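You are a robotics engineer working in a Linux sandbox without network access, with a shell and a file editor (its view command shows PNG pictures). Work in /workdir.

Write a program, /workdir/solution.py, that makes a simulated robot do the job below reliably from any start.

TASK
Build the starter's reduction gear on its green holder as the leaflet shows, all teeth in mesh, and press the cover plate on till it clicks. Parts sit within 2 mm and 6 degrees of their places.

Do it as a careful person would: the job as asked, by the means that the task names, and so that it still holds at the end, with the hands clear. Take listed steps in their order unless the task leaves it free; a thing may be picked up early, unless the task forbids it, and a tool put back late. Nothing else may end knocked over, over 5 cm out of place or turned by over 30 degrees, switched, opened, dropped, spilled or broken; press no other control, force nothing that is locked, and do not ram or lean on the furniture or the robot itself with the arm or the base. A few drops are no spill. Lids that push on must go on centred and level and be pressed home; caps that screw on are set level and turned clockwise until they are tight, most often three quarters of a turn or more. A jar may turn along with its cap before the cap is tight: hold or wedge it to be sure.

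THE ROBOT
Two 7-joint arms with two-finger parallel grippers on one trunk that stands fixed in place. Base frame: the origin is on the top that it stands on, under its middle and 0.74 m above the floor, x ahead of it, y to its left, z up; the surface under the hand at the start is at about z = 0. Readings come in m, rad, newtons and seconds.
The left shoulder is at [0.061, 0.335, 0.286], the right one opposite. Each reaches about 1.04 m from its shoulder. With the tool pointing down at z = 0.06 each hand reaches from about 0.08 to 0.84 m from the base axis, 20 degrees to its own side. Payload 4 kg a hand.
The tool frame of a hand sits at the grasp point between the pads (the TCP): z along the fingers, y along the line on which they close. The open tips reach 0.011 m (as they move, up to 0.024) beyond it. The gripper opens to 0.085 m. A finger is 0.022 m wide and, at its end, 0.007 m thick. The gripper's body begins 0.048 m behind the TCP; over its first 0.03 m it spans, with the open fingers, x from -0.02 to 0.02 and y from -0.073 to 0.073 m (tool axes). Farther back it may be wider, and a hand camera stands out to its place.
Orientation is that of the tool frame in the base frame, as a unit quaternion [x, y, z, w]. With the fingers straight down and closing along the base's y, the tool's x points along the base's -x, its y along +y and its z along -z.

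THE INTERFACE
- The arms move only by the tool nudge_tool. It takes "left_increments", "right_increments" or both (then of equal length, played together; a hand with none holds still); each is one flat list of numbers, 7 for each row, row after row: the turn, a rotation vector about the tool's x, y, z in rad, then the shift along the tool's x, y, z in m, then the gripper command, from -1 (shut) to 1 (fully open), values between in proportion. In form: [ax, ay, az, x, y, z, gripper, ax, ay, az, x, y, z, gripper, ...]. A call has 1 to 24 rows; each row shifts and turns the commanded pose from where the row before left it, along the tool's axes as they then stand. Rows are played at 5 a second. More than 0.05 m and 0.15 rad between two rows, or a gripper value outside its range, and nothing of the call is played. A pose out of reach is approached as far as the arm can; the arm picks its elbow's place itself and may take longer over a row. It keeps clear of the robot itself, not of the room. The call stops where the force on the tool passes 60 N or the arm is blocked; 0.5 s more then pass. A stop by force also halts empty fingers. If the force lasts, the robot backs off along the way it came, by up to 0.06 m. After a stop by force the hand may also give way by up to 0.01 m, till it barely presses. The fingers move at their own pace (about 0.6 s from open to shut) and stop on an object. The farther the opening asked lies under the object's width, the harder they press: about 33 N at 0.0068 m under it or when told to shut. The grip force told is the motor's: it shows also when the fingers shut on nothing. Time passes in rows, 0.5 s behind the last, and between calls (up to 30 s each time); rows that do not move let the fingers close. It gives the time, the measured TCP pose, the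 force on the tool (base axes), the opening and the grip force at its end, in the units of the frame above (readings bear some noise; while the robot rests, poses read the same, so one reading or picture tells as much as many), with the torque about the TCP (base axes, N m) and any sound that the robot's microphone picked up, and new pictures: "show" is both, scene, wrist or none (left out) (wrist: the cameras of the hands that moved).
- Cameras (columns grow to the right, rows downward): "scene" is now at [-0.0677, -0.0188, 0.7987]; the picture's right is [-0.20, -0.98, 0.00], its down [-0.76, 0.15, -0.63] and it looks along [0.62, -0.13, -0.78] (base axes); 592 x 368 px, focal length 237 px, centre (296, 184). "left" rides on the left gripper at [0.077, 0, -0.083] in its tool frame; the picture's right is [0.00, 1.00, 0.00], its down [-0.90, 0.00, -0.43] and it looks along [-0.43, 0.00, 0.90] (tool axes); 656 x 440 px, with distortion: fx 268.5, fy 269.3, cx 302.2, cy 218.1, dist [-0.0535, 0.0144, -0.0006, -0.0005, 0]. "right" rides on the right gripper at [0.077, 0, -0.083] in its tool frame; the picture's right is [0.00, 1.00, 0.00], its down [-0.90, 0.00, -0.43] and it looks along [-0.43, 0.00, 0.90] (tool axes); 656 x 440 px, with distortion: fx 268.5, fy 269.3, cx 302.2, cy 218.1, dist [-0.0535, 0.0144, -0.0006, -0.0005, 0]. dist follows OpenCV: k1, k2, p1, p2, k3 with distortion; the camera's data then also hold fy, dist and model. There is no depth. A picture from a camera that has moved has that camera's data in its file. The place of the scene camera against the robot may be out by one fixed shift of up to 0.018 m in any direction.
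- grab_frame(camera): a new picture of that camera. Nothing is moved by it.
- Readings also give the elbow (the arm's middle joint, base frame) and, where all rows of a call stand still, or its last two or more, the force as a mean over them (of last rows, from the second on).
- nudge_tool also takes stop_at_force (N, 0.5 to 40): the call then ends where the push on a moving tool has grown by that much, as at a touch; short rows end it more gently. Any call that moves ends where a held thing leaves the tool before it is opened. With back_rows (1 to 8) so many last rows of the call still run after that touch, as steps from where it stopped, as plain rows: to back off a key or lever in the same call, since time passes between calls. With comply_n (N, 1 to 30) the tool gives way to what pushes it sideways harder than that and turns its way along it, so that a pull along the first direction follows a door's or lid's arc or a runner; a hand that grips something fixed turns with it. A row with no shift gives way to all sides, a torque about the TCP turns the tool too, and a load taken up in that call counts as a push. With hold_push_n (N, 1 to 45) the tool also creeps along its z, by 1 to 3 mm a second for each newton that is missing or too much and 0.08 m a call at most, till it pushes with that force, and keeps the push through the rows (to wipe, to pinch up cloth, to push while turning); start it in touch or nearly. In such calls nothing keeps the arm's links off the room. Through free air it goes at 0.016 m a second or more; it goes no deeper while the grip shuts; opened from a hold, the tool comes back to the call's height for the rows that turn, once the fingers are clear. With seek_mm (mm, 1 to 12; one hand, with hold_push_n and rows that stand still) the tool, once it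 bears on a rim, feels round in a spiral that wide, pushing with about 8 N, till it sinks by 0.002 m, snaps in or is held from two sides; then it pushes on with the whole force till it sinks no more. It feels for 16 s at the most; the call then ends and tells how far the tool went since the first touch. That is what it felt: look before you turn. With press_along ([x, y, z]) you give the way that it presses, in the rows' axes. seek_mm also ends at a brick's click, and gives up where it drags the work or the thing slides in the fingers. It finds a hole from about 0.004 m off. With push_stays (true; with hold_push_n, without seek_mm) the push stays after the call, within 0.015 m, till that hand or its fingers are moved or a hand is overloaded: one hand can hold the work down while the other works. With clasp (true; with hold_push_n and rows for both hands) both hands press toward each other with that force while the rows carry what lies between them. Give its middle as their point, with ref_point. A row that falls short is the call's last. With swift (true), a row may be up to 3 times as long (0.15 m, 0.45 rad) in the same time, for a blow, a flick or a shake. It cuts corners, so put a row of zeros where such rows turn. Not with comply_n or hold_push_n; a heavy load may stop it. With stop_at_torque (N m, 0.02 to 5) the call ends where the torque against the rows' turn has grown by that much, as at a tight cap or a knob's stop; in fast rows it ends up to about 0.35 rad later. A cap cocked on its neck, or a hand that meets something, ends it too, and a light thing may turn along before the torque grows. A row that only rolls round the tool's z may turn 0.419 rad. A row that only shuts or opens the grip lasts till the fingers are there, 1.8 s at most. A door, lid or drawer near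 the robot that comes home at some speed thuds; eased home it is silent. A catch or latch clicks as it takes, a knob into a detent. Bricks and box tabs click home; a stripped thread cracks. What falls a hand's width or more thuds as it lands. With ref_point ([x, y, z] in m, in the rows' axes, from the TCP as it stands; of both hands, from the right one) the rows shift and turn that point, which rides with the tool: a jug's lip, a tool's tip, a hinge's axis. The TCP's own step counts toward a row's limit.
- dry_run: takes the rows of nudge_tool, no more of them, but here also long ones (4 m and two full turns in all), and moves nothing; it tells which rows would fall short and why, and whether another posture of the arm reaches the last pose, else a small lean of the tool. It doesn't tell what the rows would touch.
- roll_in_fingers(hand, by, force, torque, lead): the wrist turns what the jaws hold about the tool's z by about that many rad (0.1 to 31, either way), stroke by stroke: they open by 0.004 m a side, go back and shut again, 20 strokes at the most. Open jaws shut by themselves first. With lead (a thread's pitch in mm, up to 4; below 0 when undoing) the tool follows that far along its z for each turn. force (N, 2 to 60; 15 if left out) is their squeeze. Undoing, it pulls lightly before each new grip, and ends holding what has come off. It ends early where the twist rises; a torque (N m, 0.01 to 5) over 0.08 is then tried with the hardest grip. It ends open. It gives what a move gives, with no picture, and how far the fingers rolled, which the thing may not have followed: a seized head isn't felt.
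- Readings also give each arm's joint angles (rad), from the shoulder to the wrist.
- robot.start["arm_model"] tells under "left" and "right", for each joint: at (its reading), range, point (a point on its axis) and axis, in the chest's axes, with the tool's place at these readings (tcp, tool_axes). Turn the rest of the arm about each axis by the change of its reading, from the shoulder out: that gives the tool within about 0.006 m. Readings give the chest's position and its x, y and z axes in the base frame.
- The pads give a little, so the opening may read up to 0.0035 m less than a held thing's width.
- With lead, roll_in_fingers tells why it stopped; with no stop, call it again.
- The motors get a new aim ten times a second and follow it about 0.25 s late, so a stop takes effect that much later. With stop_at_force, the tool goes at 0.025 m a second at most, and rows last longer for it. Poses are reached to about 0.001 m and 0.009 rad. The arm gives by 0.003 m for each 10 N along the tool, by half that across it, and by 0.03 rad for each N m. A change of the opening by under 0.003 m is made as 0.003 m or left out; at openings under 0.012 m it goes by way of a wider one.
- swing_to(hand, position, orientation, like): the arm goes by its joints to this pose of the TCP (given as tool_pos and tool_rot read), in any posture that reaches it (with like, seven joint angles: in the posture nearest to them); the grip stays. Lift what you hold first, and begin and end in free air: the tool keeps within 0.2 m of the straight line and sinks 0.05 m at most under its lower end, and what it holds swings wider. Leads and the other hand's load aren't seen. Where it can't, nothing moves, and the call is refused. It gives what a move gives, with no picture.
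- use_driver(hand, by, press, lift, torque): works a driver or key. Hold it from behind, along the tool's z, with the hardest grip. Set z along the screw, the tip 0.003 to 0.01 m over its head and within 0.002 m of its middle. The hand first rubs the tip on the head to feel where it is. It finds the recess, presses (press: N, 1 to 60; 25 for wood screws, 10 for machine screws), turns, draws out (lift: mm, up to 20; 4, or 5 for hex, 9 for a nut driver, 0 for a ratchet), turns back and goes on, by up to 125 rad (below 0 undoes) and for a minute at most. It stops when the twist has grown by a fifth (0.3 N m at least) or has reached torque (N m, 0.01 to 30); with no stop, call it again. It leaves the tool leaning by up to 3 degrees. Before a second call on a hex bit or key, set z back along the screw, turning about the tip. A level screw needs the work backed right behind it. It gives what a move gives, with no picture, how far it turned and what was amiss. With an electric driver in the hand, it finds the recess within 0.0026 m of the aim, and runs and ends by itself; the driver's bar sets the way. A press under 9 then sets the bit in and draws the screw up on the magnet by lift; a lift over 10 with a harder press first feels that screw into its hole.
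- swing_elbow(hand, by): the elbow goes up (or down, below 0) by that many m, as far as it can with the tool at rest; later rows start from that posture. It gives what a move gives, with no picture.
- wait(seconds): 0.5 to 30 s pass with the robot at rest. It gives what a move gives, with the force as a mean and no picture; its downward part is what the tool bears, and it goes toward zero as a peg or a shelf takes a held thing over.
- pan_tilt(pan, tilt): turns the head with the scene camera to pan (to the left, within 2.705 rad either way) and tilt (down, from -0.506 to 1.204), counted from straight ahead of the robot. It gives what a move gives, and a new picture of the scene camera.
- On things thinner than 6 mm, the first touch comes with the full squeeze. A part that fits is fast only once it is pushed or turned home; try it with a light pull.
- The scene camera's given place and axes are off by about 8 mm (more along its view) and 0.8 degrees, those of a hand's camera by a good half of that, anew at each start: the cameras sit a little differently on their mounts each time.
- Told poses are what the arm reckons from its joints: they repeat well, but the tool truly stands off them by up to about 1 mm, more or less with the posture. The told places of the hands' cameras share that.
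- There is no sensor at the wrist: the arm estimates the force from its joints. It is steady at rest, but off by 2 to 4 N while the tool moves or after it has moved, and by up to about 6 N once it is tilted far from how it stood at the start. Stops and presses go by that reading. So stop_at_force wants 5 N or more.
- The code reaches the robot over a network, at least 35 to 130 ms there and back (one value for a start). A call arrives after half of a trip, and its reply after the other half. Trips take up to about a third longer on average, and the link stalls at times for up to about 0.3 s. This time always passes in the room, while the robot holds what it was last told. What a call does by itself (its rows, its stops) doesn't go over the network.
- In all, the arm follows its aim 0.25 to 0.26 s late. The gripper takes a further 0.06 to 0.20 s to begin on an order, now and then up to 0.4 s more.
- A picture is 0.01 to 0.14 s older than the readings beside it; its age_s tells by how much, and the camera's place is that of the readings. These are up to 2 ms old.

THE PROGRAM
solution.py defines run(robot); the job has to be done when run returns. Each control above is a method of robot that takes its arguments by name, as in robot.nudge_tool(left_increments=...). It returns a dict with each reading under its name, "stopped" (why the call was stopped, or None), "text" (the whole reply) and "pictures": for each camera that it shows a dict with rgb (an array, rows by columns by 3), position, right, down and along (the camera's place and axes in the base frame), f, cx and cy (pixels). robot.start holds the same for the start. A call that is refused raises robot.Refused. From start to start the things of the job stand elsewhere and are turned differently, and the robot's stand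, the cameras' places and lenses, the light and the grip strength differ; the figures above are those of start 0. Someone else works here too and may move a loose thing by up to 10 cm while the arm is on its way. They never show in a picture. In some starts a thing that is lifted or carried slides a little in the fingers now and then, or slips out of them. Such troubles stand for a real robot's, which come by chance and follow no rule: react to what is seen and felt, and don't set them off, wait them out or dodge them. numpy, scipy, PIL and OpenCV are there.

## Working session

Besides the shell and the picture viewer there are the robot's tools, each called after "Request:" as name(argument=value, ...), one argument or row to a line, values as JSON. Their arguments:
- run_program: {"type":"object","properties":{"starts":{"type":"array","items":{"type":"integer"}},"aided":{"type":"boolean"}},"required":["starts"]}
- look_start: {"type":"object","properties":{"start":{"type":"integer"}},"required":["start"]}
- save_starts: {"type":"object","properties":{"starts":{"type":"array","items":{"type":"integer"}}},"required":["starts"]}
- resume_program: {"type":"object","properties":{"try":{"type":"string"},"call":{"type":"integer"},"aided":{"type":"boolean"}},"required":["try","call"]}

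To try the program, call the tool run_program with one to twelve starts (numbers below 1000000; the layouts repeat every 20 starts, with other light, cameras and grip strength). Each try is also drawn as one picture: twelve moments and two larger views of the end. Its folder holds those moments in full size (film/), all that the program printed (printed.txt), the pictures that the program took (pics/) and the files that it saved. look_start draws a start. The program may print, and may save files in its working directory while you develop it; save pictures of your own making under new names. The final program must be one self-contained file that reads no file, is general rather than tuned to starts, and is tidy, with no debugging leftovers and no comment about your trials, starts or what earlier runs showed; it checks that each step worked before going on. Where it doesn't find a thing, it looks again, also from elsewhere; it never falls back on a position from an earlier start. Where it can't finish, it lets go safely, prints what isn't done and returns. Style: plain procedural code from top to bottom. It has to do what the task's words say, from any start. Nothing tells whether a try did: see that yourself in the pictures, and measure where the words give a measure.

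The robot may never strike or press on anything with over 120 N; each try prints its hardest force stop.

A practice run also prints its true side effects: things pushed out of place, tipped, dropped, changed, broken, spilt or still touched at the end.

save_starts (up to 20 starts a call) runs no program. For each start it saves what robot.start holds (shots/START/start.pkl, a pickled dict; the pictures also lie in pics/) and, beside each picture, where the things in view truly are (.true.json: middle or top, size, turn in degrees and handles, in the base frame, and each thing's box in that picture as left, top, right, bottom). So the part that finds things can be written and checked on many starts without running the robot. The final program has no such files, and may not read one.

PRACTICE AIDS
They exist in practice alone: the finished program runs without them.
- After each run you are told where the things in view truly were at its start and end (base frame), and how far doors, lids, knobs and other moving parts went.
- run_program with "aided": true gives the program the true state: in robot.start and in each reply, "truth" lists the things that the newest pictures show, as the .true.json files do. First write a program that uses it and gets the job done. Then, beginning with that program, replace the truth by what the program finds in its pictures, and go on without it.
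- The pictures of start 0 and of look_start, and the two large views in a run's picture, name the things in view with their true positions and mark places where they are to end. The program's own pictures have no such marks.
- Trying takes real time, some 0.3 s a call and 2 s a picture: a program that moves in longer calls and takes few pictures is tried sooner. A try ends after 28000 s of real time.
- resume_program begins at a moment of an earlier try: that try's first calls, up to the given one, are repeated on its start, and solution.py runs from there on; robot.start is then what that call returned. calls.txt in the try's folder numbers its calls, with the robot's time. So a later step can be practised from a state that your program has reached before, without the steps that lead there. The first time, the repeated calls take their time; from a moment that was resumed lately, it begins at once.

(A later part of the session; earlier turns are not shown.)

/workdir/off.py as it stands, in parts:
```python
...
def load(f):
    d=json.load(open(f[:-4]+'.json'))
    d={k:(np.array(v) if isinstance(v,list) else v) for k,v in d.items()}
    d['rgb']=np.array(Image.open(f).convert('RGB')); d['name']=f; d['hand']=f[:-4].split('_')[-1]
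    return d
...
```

View /workdir/pics/s.png

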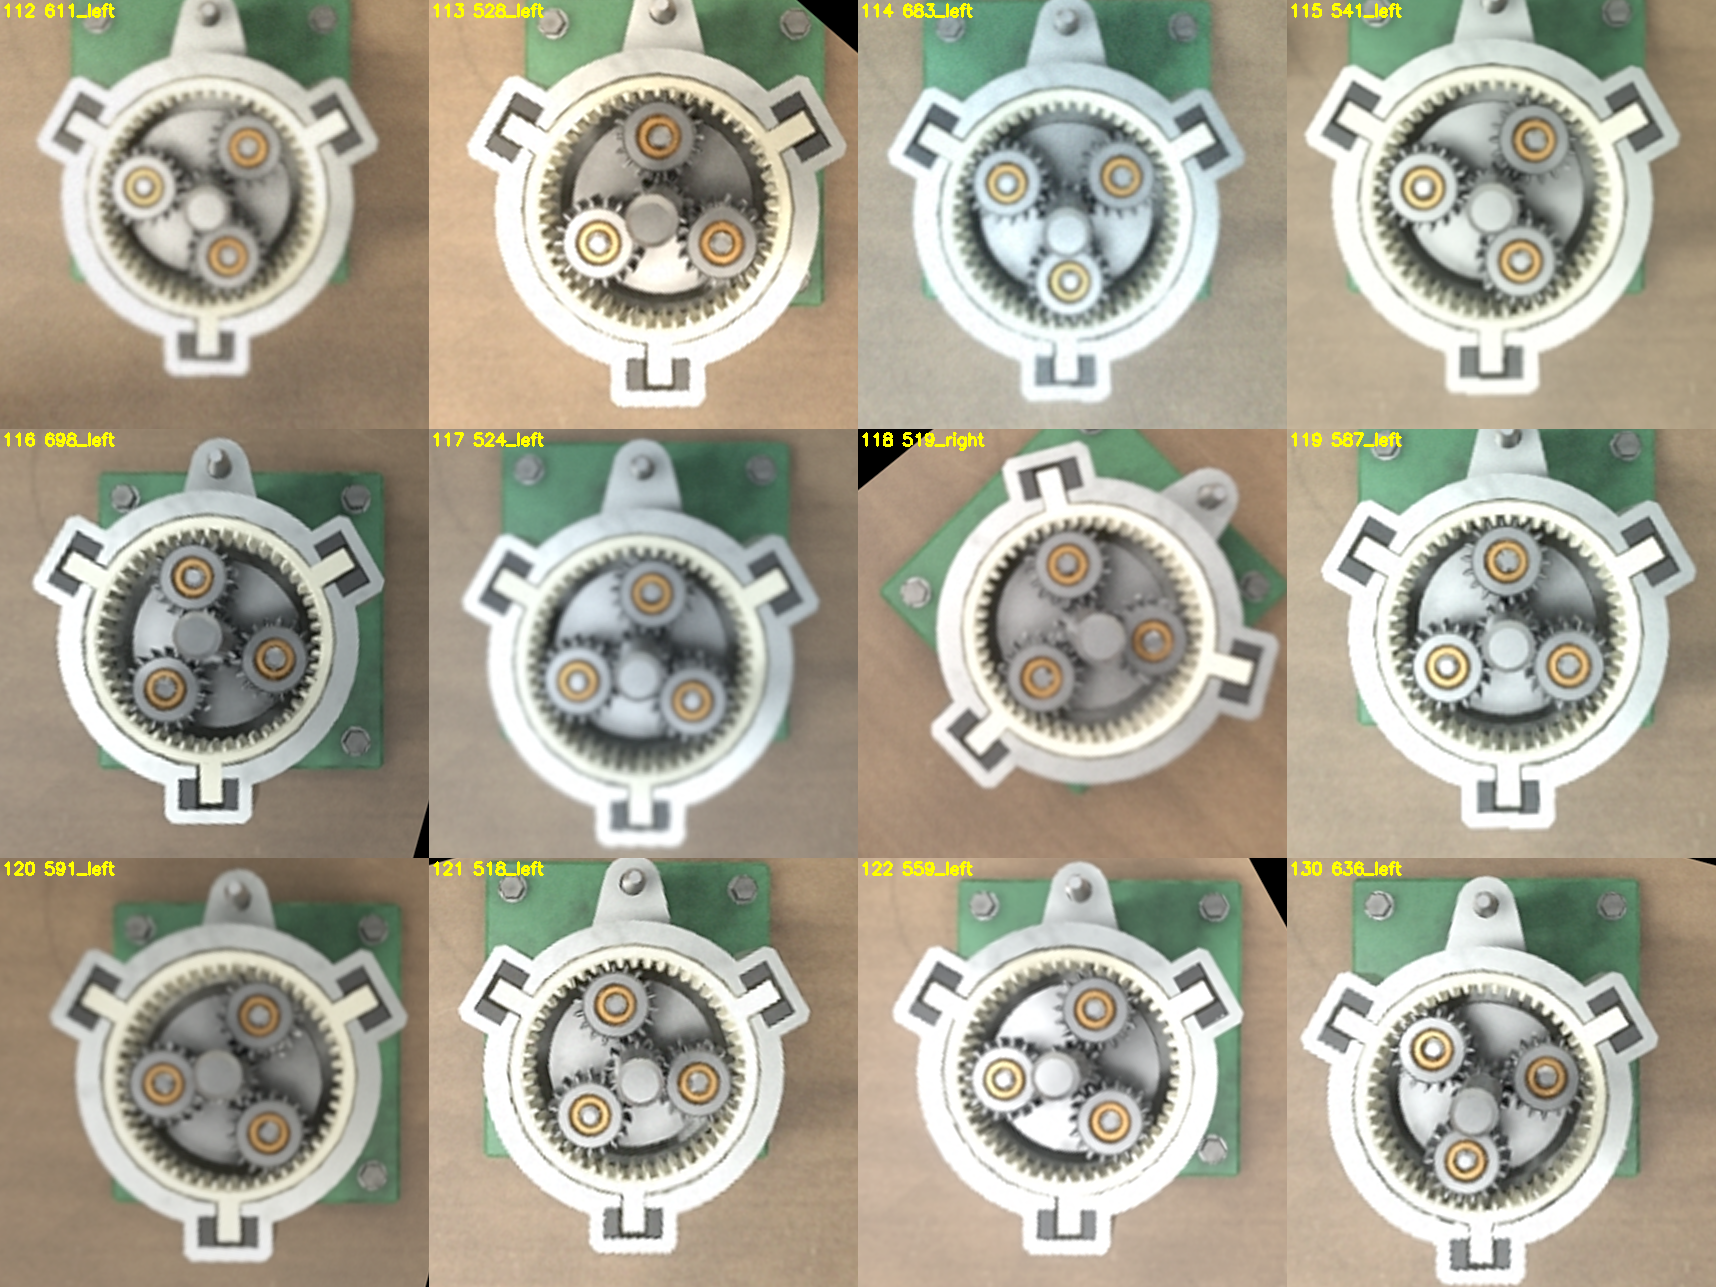

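```bash
cd /workdir && head -3 runs/049_start114/calls.txt; cat runs/049_start114/pics/683_left.json | head -c 600; echo; cat > t68.py <<'EOF'
import sys,glob,json,numpy as np
for r in sorted(glob.glob(f'runs/{sys.argv[1]}_start*')):
    V=[]
    for f in sorted(glob.glob(r+'/pics/*.json'),key=lambda f:int(f.split('/')[-1].split('_')[0])):
        if 'scene' in f or 'true' in f: continue
        j=json.load(open(f)); V.append((int(f.split('/')[-1].split('_')[0]),np.array(j['position'])*1000))
    late=V[22:]
    high=[(n,int(p[0]),int(p[1]),int(p[2])) for n,p in late if p[2]>312]
    low=[n for n,p in late if p[2]<200]
    print(r[-3:],len(V),'close-ups',len(low),'high',high)
EOF
python t68.py 049
```

```text
1 3.5 s dry_run
2 9.0 s nudge_tool
3 10.4 s nudge_tool
{"position": [0.3854, 0.0118, 0.2609], "right": [0.0353, -0.9994, 0.0022], "down": [-0.9025, -0.031, 0.4296], "along": [-0.4293, -0.0171, -0.903], "f": 268.5, "cx": 302.2, "cy": 218.1, "fy": 269.3, "dist": [-0.0535, 0.0144, -0.0006, -0.0005, 0], "model": "radial", "age_s": 0.023}
112 111 close-ups 15 high []
113 110 close-ups 14 high [(466, 166, 57, 323), (469, 235, 94, 323)]
114 125 close-ups 20 high [(310, 380, -209, 322), (315, 343, -138, 322)]
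115 107 close-ups 13 high []
116 136 close-ups 20 high [(92, 250, 178, 322), (97, 174, 200, 322), (241, 345, -98, 322), (245, 409, -50, 323), (537, 182, -168, 323), (540, 259, -144, 323), (592, 479, 17, 323), (595, 522, 82, 323)]
117 106 close-ups 13 high []
118 105 close-ups 13 high []
119 118 close-ups 15 high [(212, 354, -119, 322), (216, 300, -59, 323), (260, 426, 166, 324), (263, 452, 242, 323)]
120 123 close-ups 16 high [(91, 348, 131, 322), (95, 277, 168, 323), (101, 343, 201, 322), (105, 270, 234, 322), (135, 252, 241, 323), (137, 175, 242, 322), (332, 444, 23, 323), (335, 490, 89, 323)]
121 106 close-ups 13 high []
122 117 close-ups 16 high [(91, 230, 270, 323), (93, 164, 250, 322), (394, 145, -201, 323), (398, 222, -184, 323)]
130 128 close-ups 18 high [(131, 140, 136, 323), (135, 61, 143, 322), (316, 354, 10, 322), (319, 289, 56, 323), (518, 137, -245, 323), (521, 193, -252, 323)]
```

```bash
cd /workdir && cat > t69.py <<'EOF'
import sys,glob,json,numpy as np
for r in sorted(glob.glob(f'runs/{sys.argv[1]}_start*')):
    V=[]
    for f in sorted(glob.glob(r+'/pics/*.json'),key=lambda f:int(f.split('/')[-1].split('_')[0])):
        if 'scene' in f or 'true' in f: continue
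        j=json.load(open(f)); V.append((int(f.split('/')[-1].split('_')[0]),np.array(j['position'])*1000))
    for i,(n,p) in enumerate(V):
        if i>22 and p[2]>312 and V[i-1][1][2]<=312:
            print(r[-3:],' '.join(f"{m}({q[0]:.0f},{q[1]:.0f},{q[2]:.0f})" for m,q in V[i-5:i+5]))
EOF
python t69.py 049
```

```text
113 445(385,55,232) 447(432,47,232) 449(346,7,232) 452(201,76,219) 458(194,-1,133) 466(166,57,323) 469(236,95,324) 472(182,75,218) 477(239,128,133) 494(376,81,218)
114 286(344,-168,217) 290(352,-97,134) 296(364,-173,217) 302(380,-249,135) 308(363,-173,218) 310(381,-209,323) 315(344,-139,323) 318(360,-175,218) 322(435,-154,128) 339(167,131,218)
116 73(356,37,283) 75(411,-41,283) 80(227,192,219) 85(294,166,165) 89(227,192,218) 92(251,178,323) 97(174,200,323) 100(264,264,217) 105(335,232,164) 124(365,-12,218)
116 215(319,-317,219) 219(393,-327,135) 234(357,-66,229) 236(357,-114,230) 239(412,-36,230) 241(346,-99,323) 245(409,-50,323) 248(499,-25,218) 252(425,-48,135) 270(333,-52,219)
116 513(378,-21,232) 515(415,9,231) 517(320,2,232) 523(220,-156,218) 527(297,-166,134) 537(182,-169,323) 540(259,-144,323) 543(457,107,218) 547(535,113,133) 569(385,-36,218)
116 571(385,-36,232) 573(432,-33,232) 575(359,-93,231) 578(502,50,218) 582(430,25,133) 592(480,17,323) 595(523,83,323) 598(487,110,218) 602(525,176,133) 613(385,-37,231)
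119 190(317,-104,218) 194(364,-164,134) 205(356,38,229) 207(356,84,228) 210(411,6,230) 212(354,-120,322) 216(301,-60,323) 219(390,-212,218) 223(454,-171,135) 243(381,22,218)
119 243(381,22,218) 245(381,23,229) 247(421,46,229) 249(326,56,229) 256(438,203,217) 260(426,166,324) 263(452,242,324) 270(375,-268,217) 274(417,-399,45) 292(216,188,218)
120 68(356,-11,282) 70(355,36,282) 72(410,-41,283) 77(336,116,217) 82(388,166,164) 91(348,131,322) 95(278,168,323) 98(321,221,218) 101(344,201,323) 105(270,234,323)
120 77(336,116,217) 82(388,166,164) 91(348,131,322) 95(278,168,323) 98(321,221,218) 101(344,201,323) 105(270,234,323) 107(282,226,232) 109(239,246,233) 111(330,265,234)
120 105(270,234,323) 107(282,226,232) 109(239,246,233) 111(330,265,234) 117(296,170,182) 135(252,241,323) 137(175,242,322) 141(215,232,217) 145(146,211,164) 169(336,-18,217)
120 312(380,-53,265) 314(421,-77,265) 316(327,-86,265) 319(458,45,219) 323(423,-5,128) 332(445,24,323) 335(490,89,323) 338(475,47,218) 342(501,-11,127) 360(371,-63,218)
122 69(306,37,283) 71(306,84,282) 73(361,8,284) 77(219,212,218) 82(281,244,164) 91(230,270,323) 93(165,250,323) 97(214,249,217) 102(248,159,164) 106(213,249,218)
122 374(302,-18,226) 376(293,-64,227) 378(361,2,226) 382(184,-195,218) 386(256,-219,132) 394(145,-202,323) 398(222,-184,324) 401(198,-196,219) 405(258,-245,133) 423(328,-8,219)
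130 110(376,-62,263) 112(409,-96,263) 115(397,-2,263) 118(115,136,218) 123(177,124,180) 131(140,136,323) 135(62,143,323) 139(116,187,218) 143(137,257,142) 161(192,64,218)
130 294(243,219,217) 299(284,271,127) 309(372,-16,264) 311(394,24,265) 313(405,-69,265) 316(354,10,323) 319(289,57,323) 322(274,108,218) 326(223,144,128) 344(343,-17,218)
130 482(360,66,218) 490(386,64,232) 492(434,58,233) 494(363,122,233) 503(320,28,141) 518(138,-246,323) 521(193,-252,323) 524(167,-221,218) 528(210,-285,132) 546(369,-65,218)
```

```bash
cd /workdir && python - <<'EOF'
import cv2,glob,numpy as np
L=[('113',452,472),('116',523,540),('116',578,598),('119',190,270),('120',77,107),('120',319,338),('122',77,97),('122',382,401),('130',118,139),('130',294,322),('114',286,318),('116',215,245)]
rows=[]
for s,a,b in L:
    ims=[]
    for n in (a,b):
        im=cv2.imread(glob.glob(f'runs/049_start{s}/pics/{n:03d}_*.png')[0])
        im=cv2.resize(im[0:280,140:460],(240,210),interpolation=cv2.INTER_AREA); cv2.putText(im,f'{s} {n}',(2,14),0,0.5,(0,255,255),1); ims.append(im)
    rows.append(np.hstack(ims+[np.zeros((210,6,3),'u1')]))
cv2.imwrite('pics/s.png',np.vstack([np.hstack(rows[i:i+3]) for i in range(0,12,3)]))
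EOF
```

```text
(no output)
```

View /workdir/pics/s.png

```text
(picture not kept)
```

```bash
cd /workdir && cat src/15*.py src/30*.py; grep -n -i "start [0-9]\|trial\|earlier run\|debug\|open(\|pickle\|truth\|TODO\|sleep" solution.py
```

```text
# ---------------------------------------------------------------- shapes
# An outline is a list of points on visible edges, each with the edge's direction.

def polar(radius, angle):
    return radius * np.array([math.cos(angle), math.sin(angle)])


def nearest(angle, to, period=TURN):
    return angle + period * round((to - angle) / period)


def distance(points, spot):
    """How far the nearest of the points is from the spot, as seen from above."""
    return np.linalg.norm(np.atleast_2d(points)[:, :2] - spot[:2], axis=1).min(initial=np.inf)


def arc(radius, z, count, centre=(0, 0), start=0.0, end=TURN):
    a = start + (np.arange(count) + 0.5) / count * (end - start)
    return np.c_[centre[0] + radius * np.cos(a), centre[1] + radius * np.sin(a), np.full(count, z),
                 -np.sin(a), np.cos(a), np.zeros(count)]


def spokes(radius, z, count):
    return arc(radius, z, count)[:, [0, 1, 2, 4, 3, 5]] * [1, 1, 1, 1, -1, 1]


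def edge(a, b, count):
    a, b = np.array(a, float), np.array(b, float)
    share = (np.arange(count)[:, None] + 0.5) / count
    return np.c_[a + share * (b - a), np.tile((b - a) / np.linalg.norm(b - a), (count, 1))]


def oblong(x0, x1, half, z, count, corner):
    return np.vstack([edge((x, corner - half, z), (x, half - corner, z), count) for x in (x0, x1)]
                     + [edge((x0 + corner, y, z), (x1 - corner, y, z), count) for y in (-half, half)])


def frame(place):
    """The matrix of a shift by (x, y, z) and a turn by (yaw, pitch, roll); left out angles are zero."""
    matrix = np.eye(4)
    matrix[:3, :3] = Rotation.from_euler('ZYX', np.r_[place[3:], 0, 0, 0][:3]).as_matrix()
    matrix[:3, 3] = place[:3]
    return matrix


def place_of(matrix):
    return np.r_[matrix[:3, 3], Rotation.from_matrix(matrix[:3, :3]).as_euler('ZYX')]


def moved(points, matrix):
    return points @ matrix[:3, :3].T + matrix[:3, 3]


def placed(outline, place):
    matrix = frame(place)
    return np.c_[moved(outline[:, :3], matrix), outline[:, 3:] @ matrix[:3, :3].T]


def turned(outline, yaw):
    return placed(outline, [0, 0, 0, yaw])


def walls(outline, bottom=0, step=6):
    """Points on the upright faces that go down from the outline."""
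    return np.array([(x, y, z) for x, y, top in outline[:, :3]
                     for z in np.linspace(bottom, top, math.ceil((top - bottom) / step) + 1)])


def mirrored(*pieces):
    outline = np.vstack(pieces)
    return np.vstack([outline, outline * [1, -1, 1, 1, -1, 1]])


def threefold(*pieces):
    return np.vstack([turned(np.vstack(pieces), k * TURN / 3) for k in range(3)])


# A solid is a list of tubes and boxes. A tube's corners are in (radius, nothing, height).

def tube(inner, outer, low, high, centre=(0, 0), teeth=None):
    corners = np.array([[inner, -1, low], [outer, 1, high]])
    return {'round': True, 'corners': corners, 'place': (*centre, 0), 'teeth': teeth}


def box(low, high, yaw=0.0):
    return {'round': False, 'corners': np.array([low, high]), 'place': (0, 0, 0, yaw)}


def inside(solid, points):
    within = False
    for piece in solid:
        own = moved(points, np.linalg.inv(frame(piece['place'])))
        if piece['round']:
            own[..., 0], own[..., 1] = np.hypot(own[..., 0], own[..., 1]), 0
        within = within | ((own >= piece['corners'][0]) & (own <= piece['corners'][1])).all(axis=-1)
    return within


def filled(solid, step=7):
    """Points all through the solid."""
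    points = []
    for piece in solid:
        xs, ys, zs = (np.linspace(a, b, math.ceil((b - a) / step) + 1) for a, b in piece['corners'].T)
        if piece['round']:
            own = np.vstack([arc(radius, z, math.ceil(TURN * radius / (2.2 if z == zs[-1] else step)))[:, :3]
                             for radius in xs for z in zs])
        else:
            own = np.array([(x, y, z) for x in xs for y in ys for z in zs])
        points.append(moved(own, frame(piece['place'])))
    return np.vstack(points)


def sharp_edges(solid, step):
    """The outline of all the solid's edges, without the seams between its pieces, and of its teeth."""
    lines, teeth = [], []
    for piece in solid:
        (x0, y0, z0), (x1, y1, z1) = piece['corners']
        if piece['round']:
            own = [arc(radius, z, math.ceil(TURN * radius / step))
                   for radius in {x0, x1} - {piece['teeth']} for z in (z0, z1)]
            for radius in {x0, x1} & {piece['teeth']}:
                count, out = math.ceil(2.5 * radius / step), 1 if radius == x1 else -1
                teeth += [spokes(radius - 1.3 * out, z, count) for z in (z0, z1)]
                teeth += [edge((x, y, z0), (x, y, z1), 2) for x, y in arc(radius, 0, count)[:, :2]]
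        else:
            corners = [np.array([x, y, z]) for x in (x0, x1) for y in (y0, y1) for z in (z0, z1)]
            own = [edge(a, b, math.ceil(max(b - a) / step)) for a, b in itertools.combinations(corners, 2)
                   if np.count_nonzero(b - a) == 1]
        lines.append(placed(np.vstack(own), piece['place']))
    lines = np.vstack(lines)
    u = np.cross(lines[:, 3:], [0.3, 0.5, 0.8])
    v = np.cross(lines[:, 3:], u)
    buried = sum(inside(solid, lines[:, :3] + x * u + y * v) for x, y in arc(0.3, 0, 8)[:, :2])
    return np.vstack([lines[buried % 4 > 0], *teeth])


def gripper_boxes(width):
    """Boxes (low corner, high corner) round the fingers, their links, the camera and the wrist, in tool axes."""
    tip, half = tip_reach(width), width / 2
    return np.array([[[-11.5, half, tip - 38], [11.5, half + 8, tip]],
                     [[-11.5, -half - 8, tip - 38], [11.5, -half, tip]],
                     [[-20, -half - 32, tip - 60], [20, half + 32, tip - 38]],
                     [[-20, -73, -100], [20, 73, tip - 60]],
                     [[-57, -45, -175], [100, 45, -82]],
                     [[-60, -60, -330], [60, 60, -175]]])


HOLDER = np.vstack([oblong(-50, 75, 60, 6, 16, 4), arc(30, 62, 48), arc(16.25, 60.3, 32)])
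FINGERS = mirrored(edge((-11, 42.8, -21), (-11, 42.8, 7), 10), edge((-8, 42.8, 12.1), (8, 42.8, 12.1), 8),
                   edge((11, 44.25, -24), (11, 44.25, 8), 10), edge((11, 49.44, -24), (11, 49.44, 8), 10),
                   edge((11, 45.2, -25.5), (11, 48.4, -25.5), 5), edge((11, 45.2, 8.5), (11, 48.4, 8.5), 5))


# ---------------------------------------------------------------- pictures

def picture(camera):
    """The newest picture of a camera, with the place from which it was taken."""
    view = dict(state['reply']['pictures'][camera], camera=camera)
    u, _, v = np.linalg.svd(np.stack([view['right'], view['down'], view['along']], axis=1))
    view['told'] = u @ v
    view['tones'] = cv2.GaussianBlur(16 * np.sqrt(view['rgb'].astype(np.float32) + 8), (0, 0), 0.6)
    if camera == 'scene':
        view.update(eye=np.array(view['position']) * 1000, axes=view['told'], fy=view['f'], dist=np.zeros(5),
                    clear=np.ones(view['rgb'].shape[:2], np.uint8))
        return view
    view.update(tool=measured(camera), width=opening(camera))
    return tinted(masked(mounted(view, state['mount'].get(camera))))


def mounted(view, mount):
    """The view with the camera's mount (a shift from the grasp point and a small turn) applied."""
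    if mount is None:
        mount = np.r_[(np.array(view['position']) * 1000 - view['tool'][:3]) @ view['told'], 0, 0, 0]
    return dict(view, mount=mount, eye=view['tool'][:3] + view['told'] @ mount[:3],
                axes=view['told'] @ Rotation.from_rotvec(mount[3:]).as_matrix())


def project(view, points):
    q = (points - view['eye']) @ view['axes']
    depth = np.maximum(q[..., 2], 0.45 * np.linalg.norm(q, axis=-1))
    x, y = q[..., 0] / depth, q[..., 1] / depth
    k1, k2, p1, p2, k3 = view['dist']
    r2 = x * x + y * y
    scale = 1 + r2 * (k1 + r2 * (k2 + r2 * k3))
    return np.stack([view['cx'] + view['f'] * (x * scale + 2 * p1 * x * y + p2 * (r2 + 2 * x * x)),
                     view['cy'] + view['fy'] * (y * scale + p1 * (r2 + 2 * y * y) + 2 * p2 * x * y)], axis=-1)


def in_base(outline, tool):
    turn = axes_of(tool)
    return np.c_[outline[:, :3] @ turn.T + tool[:3], outline[:, 3:] @ turn.T]


def silhouette(view, bodies):
    """Marks the pixels that the bodies cover, each given by points and taken as bulging all round."""
    covered = np.zeros(view['rgb'].shape[:2], np.uint8)
    for points in bodies:
        pixels = project(view, points[(points - view['eye']) @ view['axes'][:, 2] > 0])
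        if len(pixels):
            cv2.fillConvexPoly(covered, cv2.convexHull(np.round(pixels).astype(np.int32)), 1)
    return covered


def masked(view):
    """Marks the pixels that the hand's own fingers leave clear."""
    tip, half = tip_reach(view['width']), view['width'] / 2
    blocks = [[(x, side * y, z) for x in (-wide, wide) for y, z in corners] for side in (-1, 1) for wide, corners in (
        (11.5, [(half, tip + 0.5), (half + 8, tip + 0.5), (half, tip - 38), (half + 13, tip - 38)]),
        (20, [(half, tip - 39), (half + 28, tip - 39), (73, -70), (8, -70)]))]
    blocks.append([(x, y, z) for x in (-25, 25) for y in (-38, 38) for z in (-48, -75)])
    bodies = [np.array(block) @ axes_of(view['tool']).T + view['tool'][:3] for block in blocks]
    return dict(view, clear=1 - silhouette(view, bodies))


def sample(image, pixels, how=cv2.INTER_LINEAR):
    pixels = np.asarray(pixels, np.float32)
    if pixels.ndim == 2:
        return sample(image, pixels[None], how)[0]
    return cv2.remap(image, pixels[..., 0], pixels[..., 1], how)


def find_edges(view, outline, reach):
    """For each point of the outline: the nearby edge in the picture, its normal, and how distinct it is."""
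    pixels = project(view, outline[:, :3])
    way = project(view, outline[:, :3] + 0.1 * outline[:, 3:]) - pixels
    way /= np.linalg.norm(way, axis=1, keepdims=True) + 1e-9
    normal = way[:, ::-1] * [1, -1]
    steps = np.arange(-reach - 0.75, reach + 0.8, 0.25)
    cuts = pixels[:, None] + steps[:, None] * normal[:, None]
    profile = sum(sample(view['tones'], cuts + shift * way[:, None], cv2.INTER_CUBIC) for shift in (-0.8, 0, 0.8))
    slope = np.linalg.norm(profile[:, 4:] - profile[:, :-4], axis=2) / 3
    steps = steps[3:-3]
    peaks = (slope[:, 1:-1] >= slope[:, 2:]) & (slope[:, 1:-1] > slope[:, :-2])
    best = np.argmax(peaks * slope[:, 1:-1] * np.exp(-(steps / reach) ** 2), axis=1)
    each = np.arange(len(best))
    a, b, c = (slope[each, best + k] for k in range(3))
    offset = steps[best] + 0.25 * np.clip(0.5 * (a - c) / np.minimum(a - 2 * b + c, -1e-6), -1, 1)
    glare = profile.min(axis=(1, 2)) > 3 * 253
    seen = (sample(view['clear'], cuts[:, [0, -1]], cv2.INTER_NEAREST).min(axis=1) > 0) & ~glare
    return pixels + offset[:, None] * normal, normal, seen * peaks[each, best] * np.clip(b / 12, 0, 1), seen


def fit(scene, guess, spread, reaches=(3, 2, 1.5, 1.5)):
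    """Adjusts the numbers till the outlines of scene(numbers), pairs of view and outline, lie on edges.

    The spread says how far each number may be from its guess. Gives the numbers, and the share of
    the outlines in sight that found its edges.
    """
    guess, spread = np.array(guess, float), np.array(spread, float)
    shift = np.zeros(len(guess))

    def misses(shift):
        pairs = scene(guess + shift * spread)
        return np.concatenate([np.sum((project(view, outline[:, :3]) - pixels) * normal, axis=1)
                               for (view, outline), (pixels, normal, _, _) in zip(pairs, found)])

    def softened(shift):
        miss = 4 * weights * misses(shift) / reach
        return np.r_[reach / 4 * np.sign(miss) * np.sqrt(np.log1p(miss * miss)), 0.3 * shift]

    for reach in reaches:
        found = [find_edges(view, outline, reach) for view, outline in scene(guess + shift * spread)]
        weights = np.concatenate([edges[2] for edges in found])
        shift = least_squares(softened, shift, max_nfev=6).x
    in_sight = sum(edges[3].sum() for edges in found)
    return guess + shift * spread, np.sum(weights * np.exp(-misses(shift) ** 2)) / max(in_sight, 0.3 * len(weights))


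def overhead(view, centre, half, z, cell, layer='tones'):
    """The level z of the picture as seen from above (x along the rows), and how well each cell is seen."""
    steps = np.arange(-half, half + cell / 2, cell)
    x, y = np.meshgrid(centre[0] + steps, centre[1] + steps, indexing='ij')
    points = np.stack([x, y, np.full_like(x, z)], axis=-1)
    pixels = project(view, points)
    steep = (view['eye'][2] - z) / np.linalg.norm(points - view['eye'], axis=-1)
    ahead = (points - view['eye']) @ view['axes'][:, 2] > 0.5 * np.linalg.norm(points - view['eye'], axis=-1)
    seen = sample(cv2.erode(view['clear'], np.ones((7, 7), np.uint8), borderValue=0), pixels, cv2.INTER_NEAREST)
    return sample(view[layer], pixels), (seen * ahead * np.maximum(steep - 0.55, 0)).astype(np.float32), points


def tinted(view):
    """Adds each pixel's warmth, greenness and lightness, counted from those of the table about it."""
    red, green, blue = np.moveaxis(2 * np.log(view['tones']), -1, 0)
    tints = np.stack([red - blue, green - (red + blue) / 2, green], axis=-1)
    image, weight, _ = overhead(dict(view, tints=tints), view['eye'], 250, 0, 6, 'tints')
    table = image[(weight > 0) & (image[..., 0] > 0.15) & (image[..., 0] < 0.72) & (image[..., 1] < 0.1)]
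    tints -= np.median(table, axis=0) if len(table) else np.float32([0.43, 0.03, 10.4])
    coarse = tints[::4, ::4]
    bare = (np.abs(coarse) < [0.17, 0.04, 0.5]).all(axis=2).astype(np.float32)
    drift = cv2.GaussianBlur(coarse * bare[..., None], (0, 0), 12)
    drift /= cv2.GaussianBlur(bare, (0, 0), 12)[..., None] + 0.03
    return dict(view, tints=tints - cv2.resize(drift, tints.shape[1::-1]))


def grain(image):
    """Edges as vectors that turn twice as fast as the edge does, of length 1 where it is distinct."""
    gx, gy = (cv2.Sobel(image, cv2.CV_32F, *order, scale=0.125) for order in ((0, 1), (1, 0)))
    xx, yy, xy = (gx * gx).sum(axis=2), (gy * gy).sum(axis=2), (gx * gy).sum(axis=2)
    return np.stack([xx - yy, 2 * xy], axis=-1) / (xx + yy + 25)[..., None]


def stencil(outline, cell):
    """The outline drawn on cells, in three layers: the two of its grain, and the plain count."""
    half = math.ceil(np.abs(outline[:, :2]).max() / cell) + 2
    kernel = np.zeros((2 * half + 1, 2 * half + 1, 3), np.float32)
    where = np.round(outline[:, :2] / cell).astype(int) + half
    tx, ty = outline[:, 3], outline[:, 4]
    np.add.at(kernel, (where[:, 0], where[:, 1]), np.c_[ty * ty - tx * tx, -2 * tx * ty, np.ones(len(outline))])
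    return kernel / len(outline)


def match(views, outlines, centre, half, cell):
    """How well the best of the outlines, all on one level, fits at each cell round the centre, and which that is."""
    total = weights = 0
    for view in views:
        image, weight, points = overhead(view, centre, half, outlines[0][0, 2], cell)
        total, weights = total + grain(image) * weight[..., None], weights + weight
    field = total / np.maximum(weights, 0.05)[..., None]
    scores = [sum(cv2.filter2D(field[..., k], -1, kernel[..., k], borderType=cv2.BORDER_CONSTANT) for k in range(2))
              for kernel in (stencil(outline, cell) for outline in outlines)]
    return np.max(scores, axis=0), np.argmax(scores, axis=0), points


def peak(score):
    return np.unravel_index(np.argmax(score), score.shape)


def best_cells(score, apart, least, count):
    score = score + 0.01 * cv2.blur(score, (5, 5))
    top = score >= cv2.dilate(score, np.ones((2 * apart + 1, 2 * apart + 1), np.uint8))
    cells = np.argwhere(top & (score > least))
    return [tuple(cell) for cell in cells[np.argsort(-score[tuple(cells.T)])[:count]]]
```

```bash
cd /workdir && cmp solution.py solution_final_b.py && cmp solution.py runs/049_start112/solution.py
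```

```text
(no output)
```

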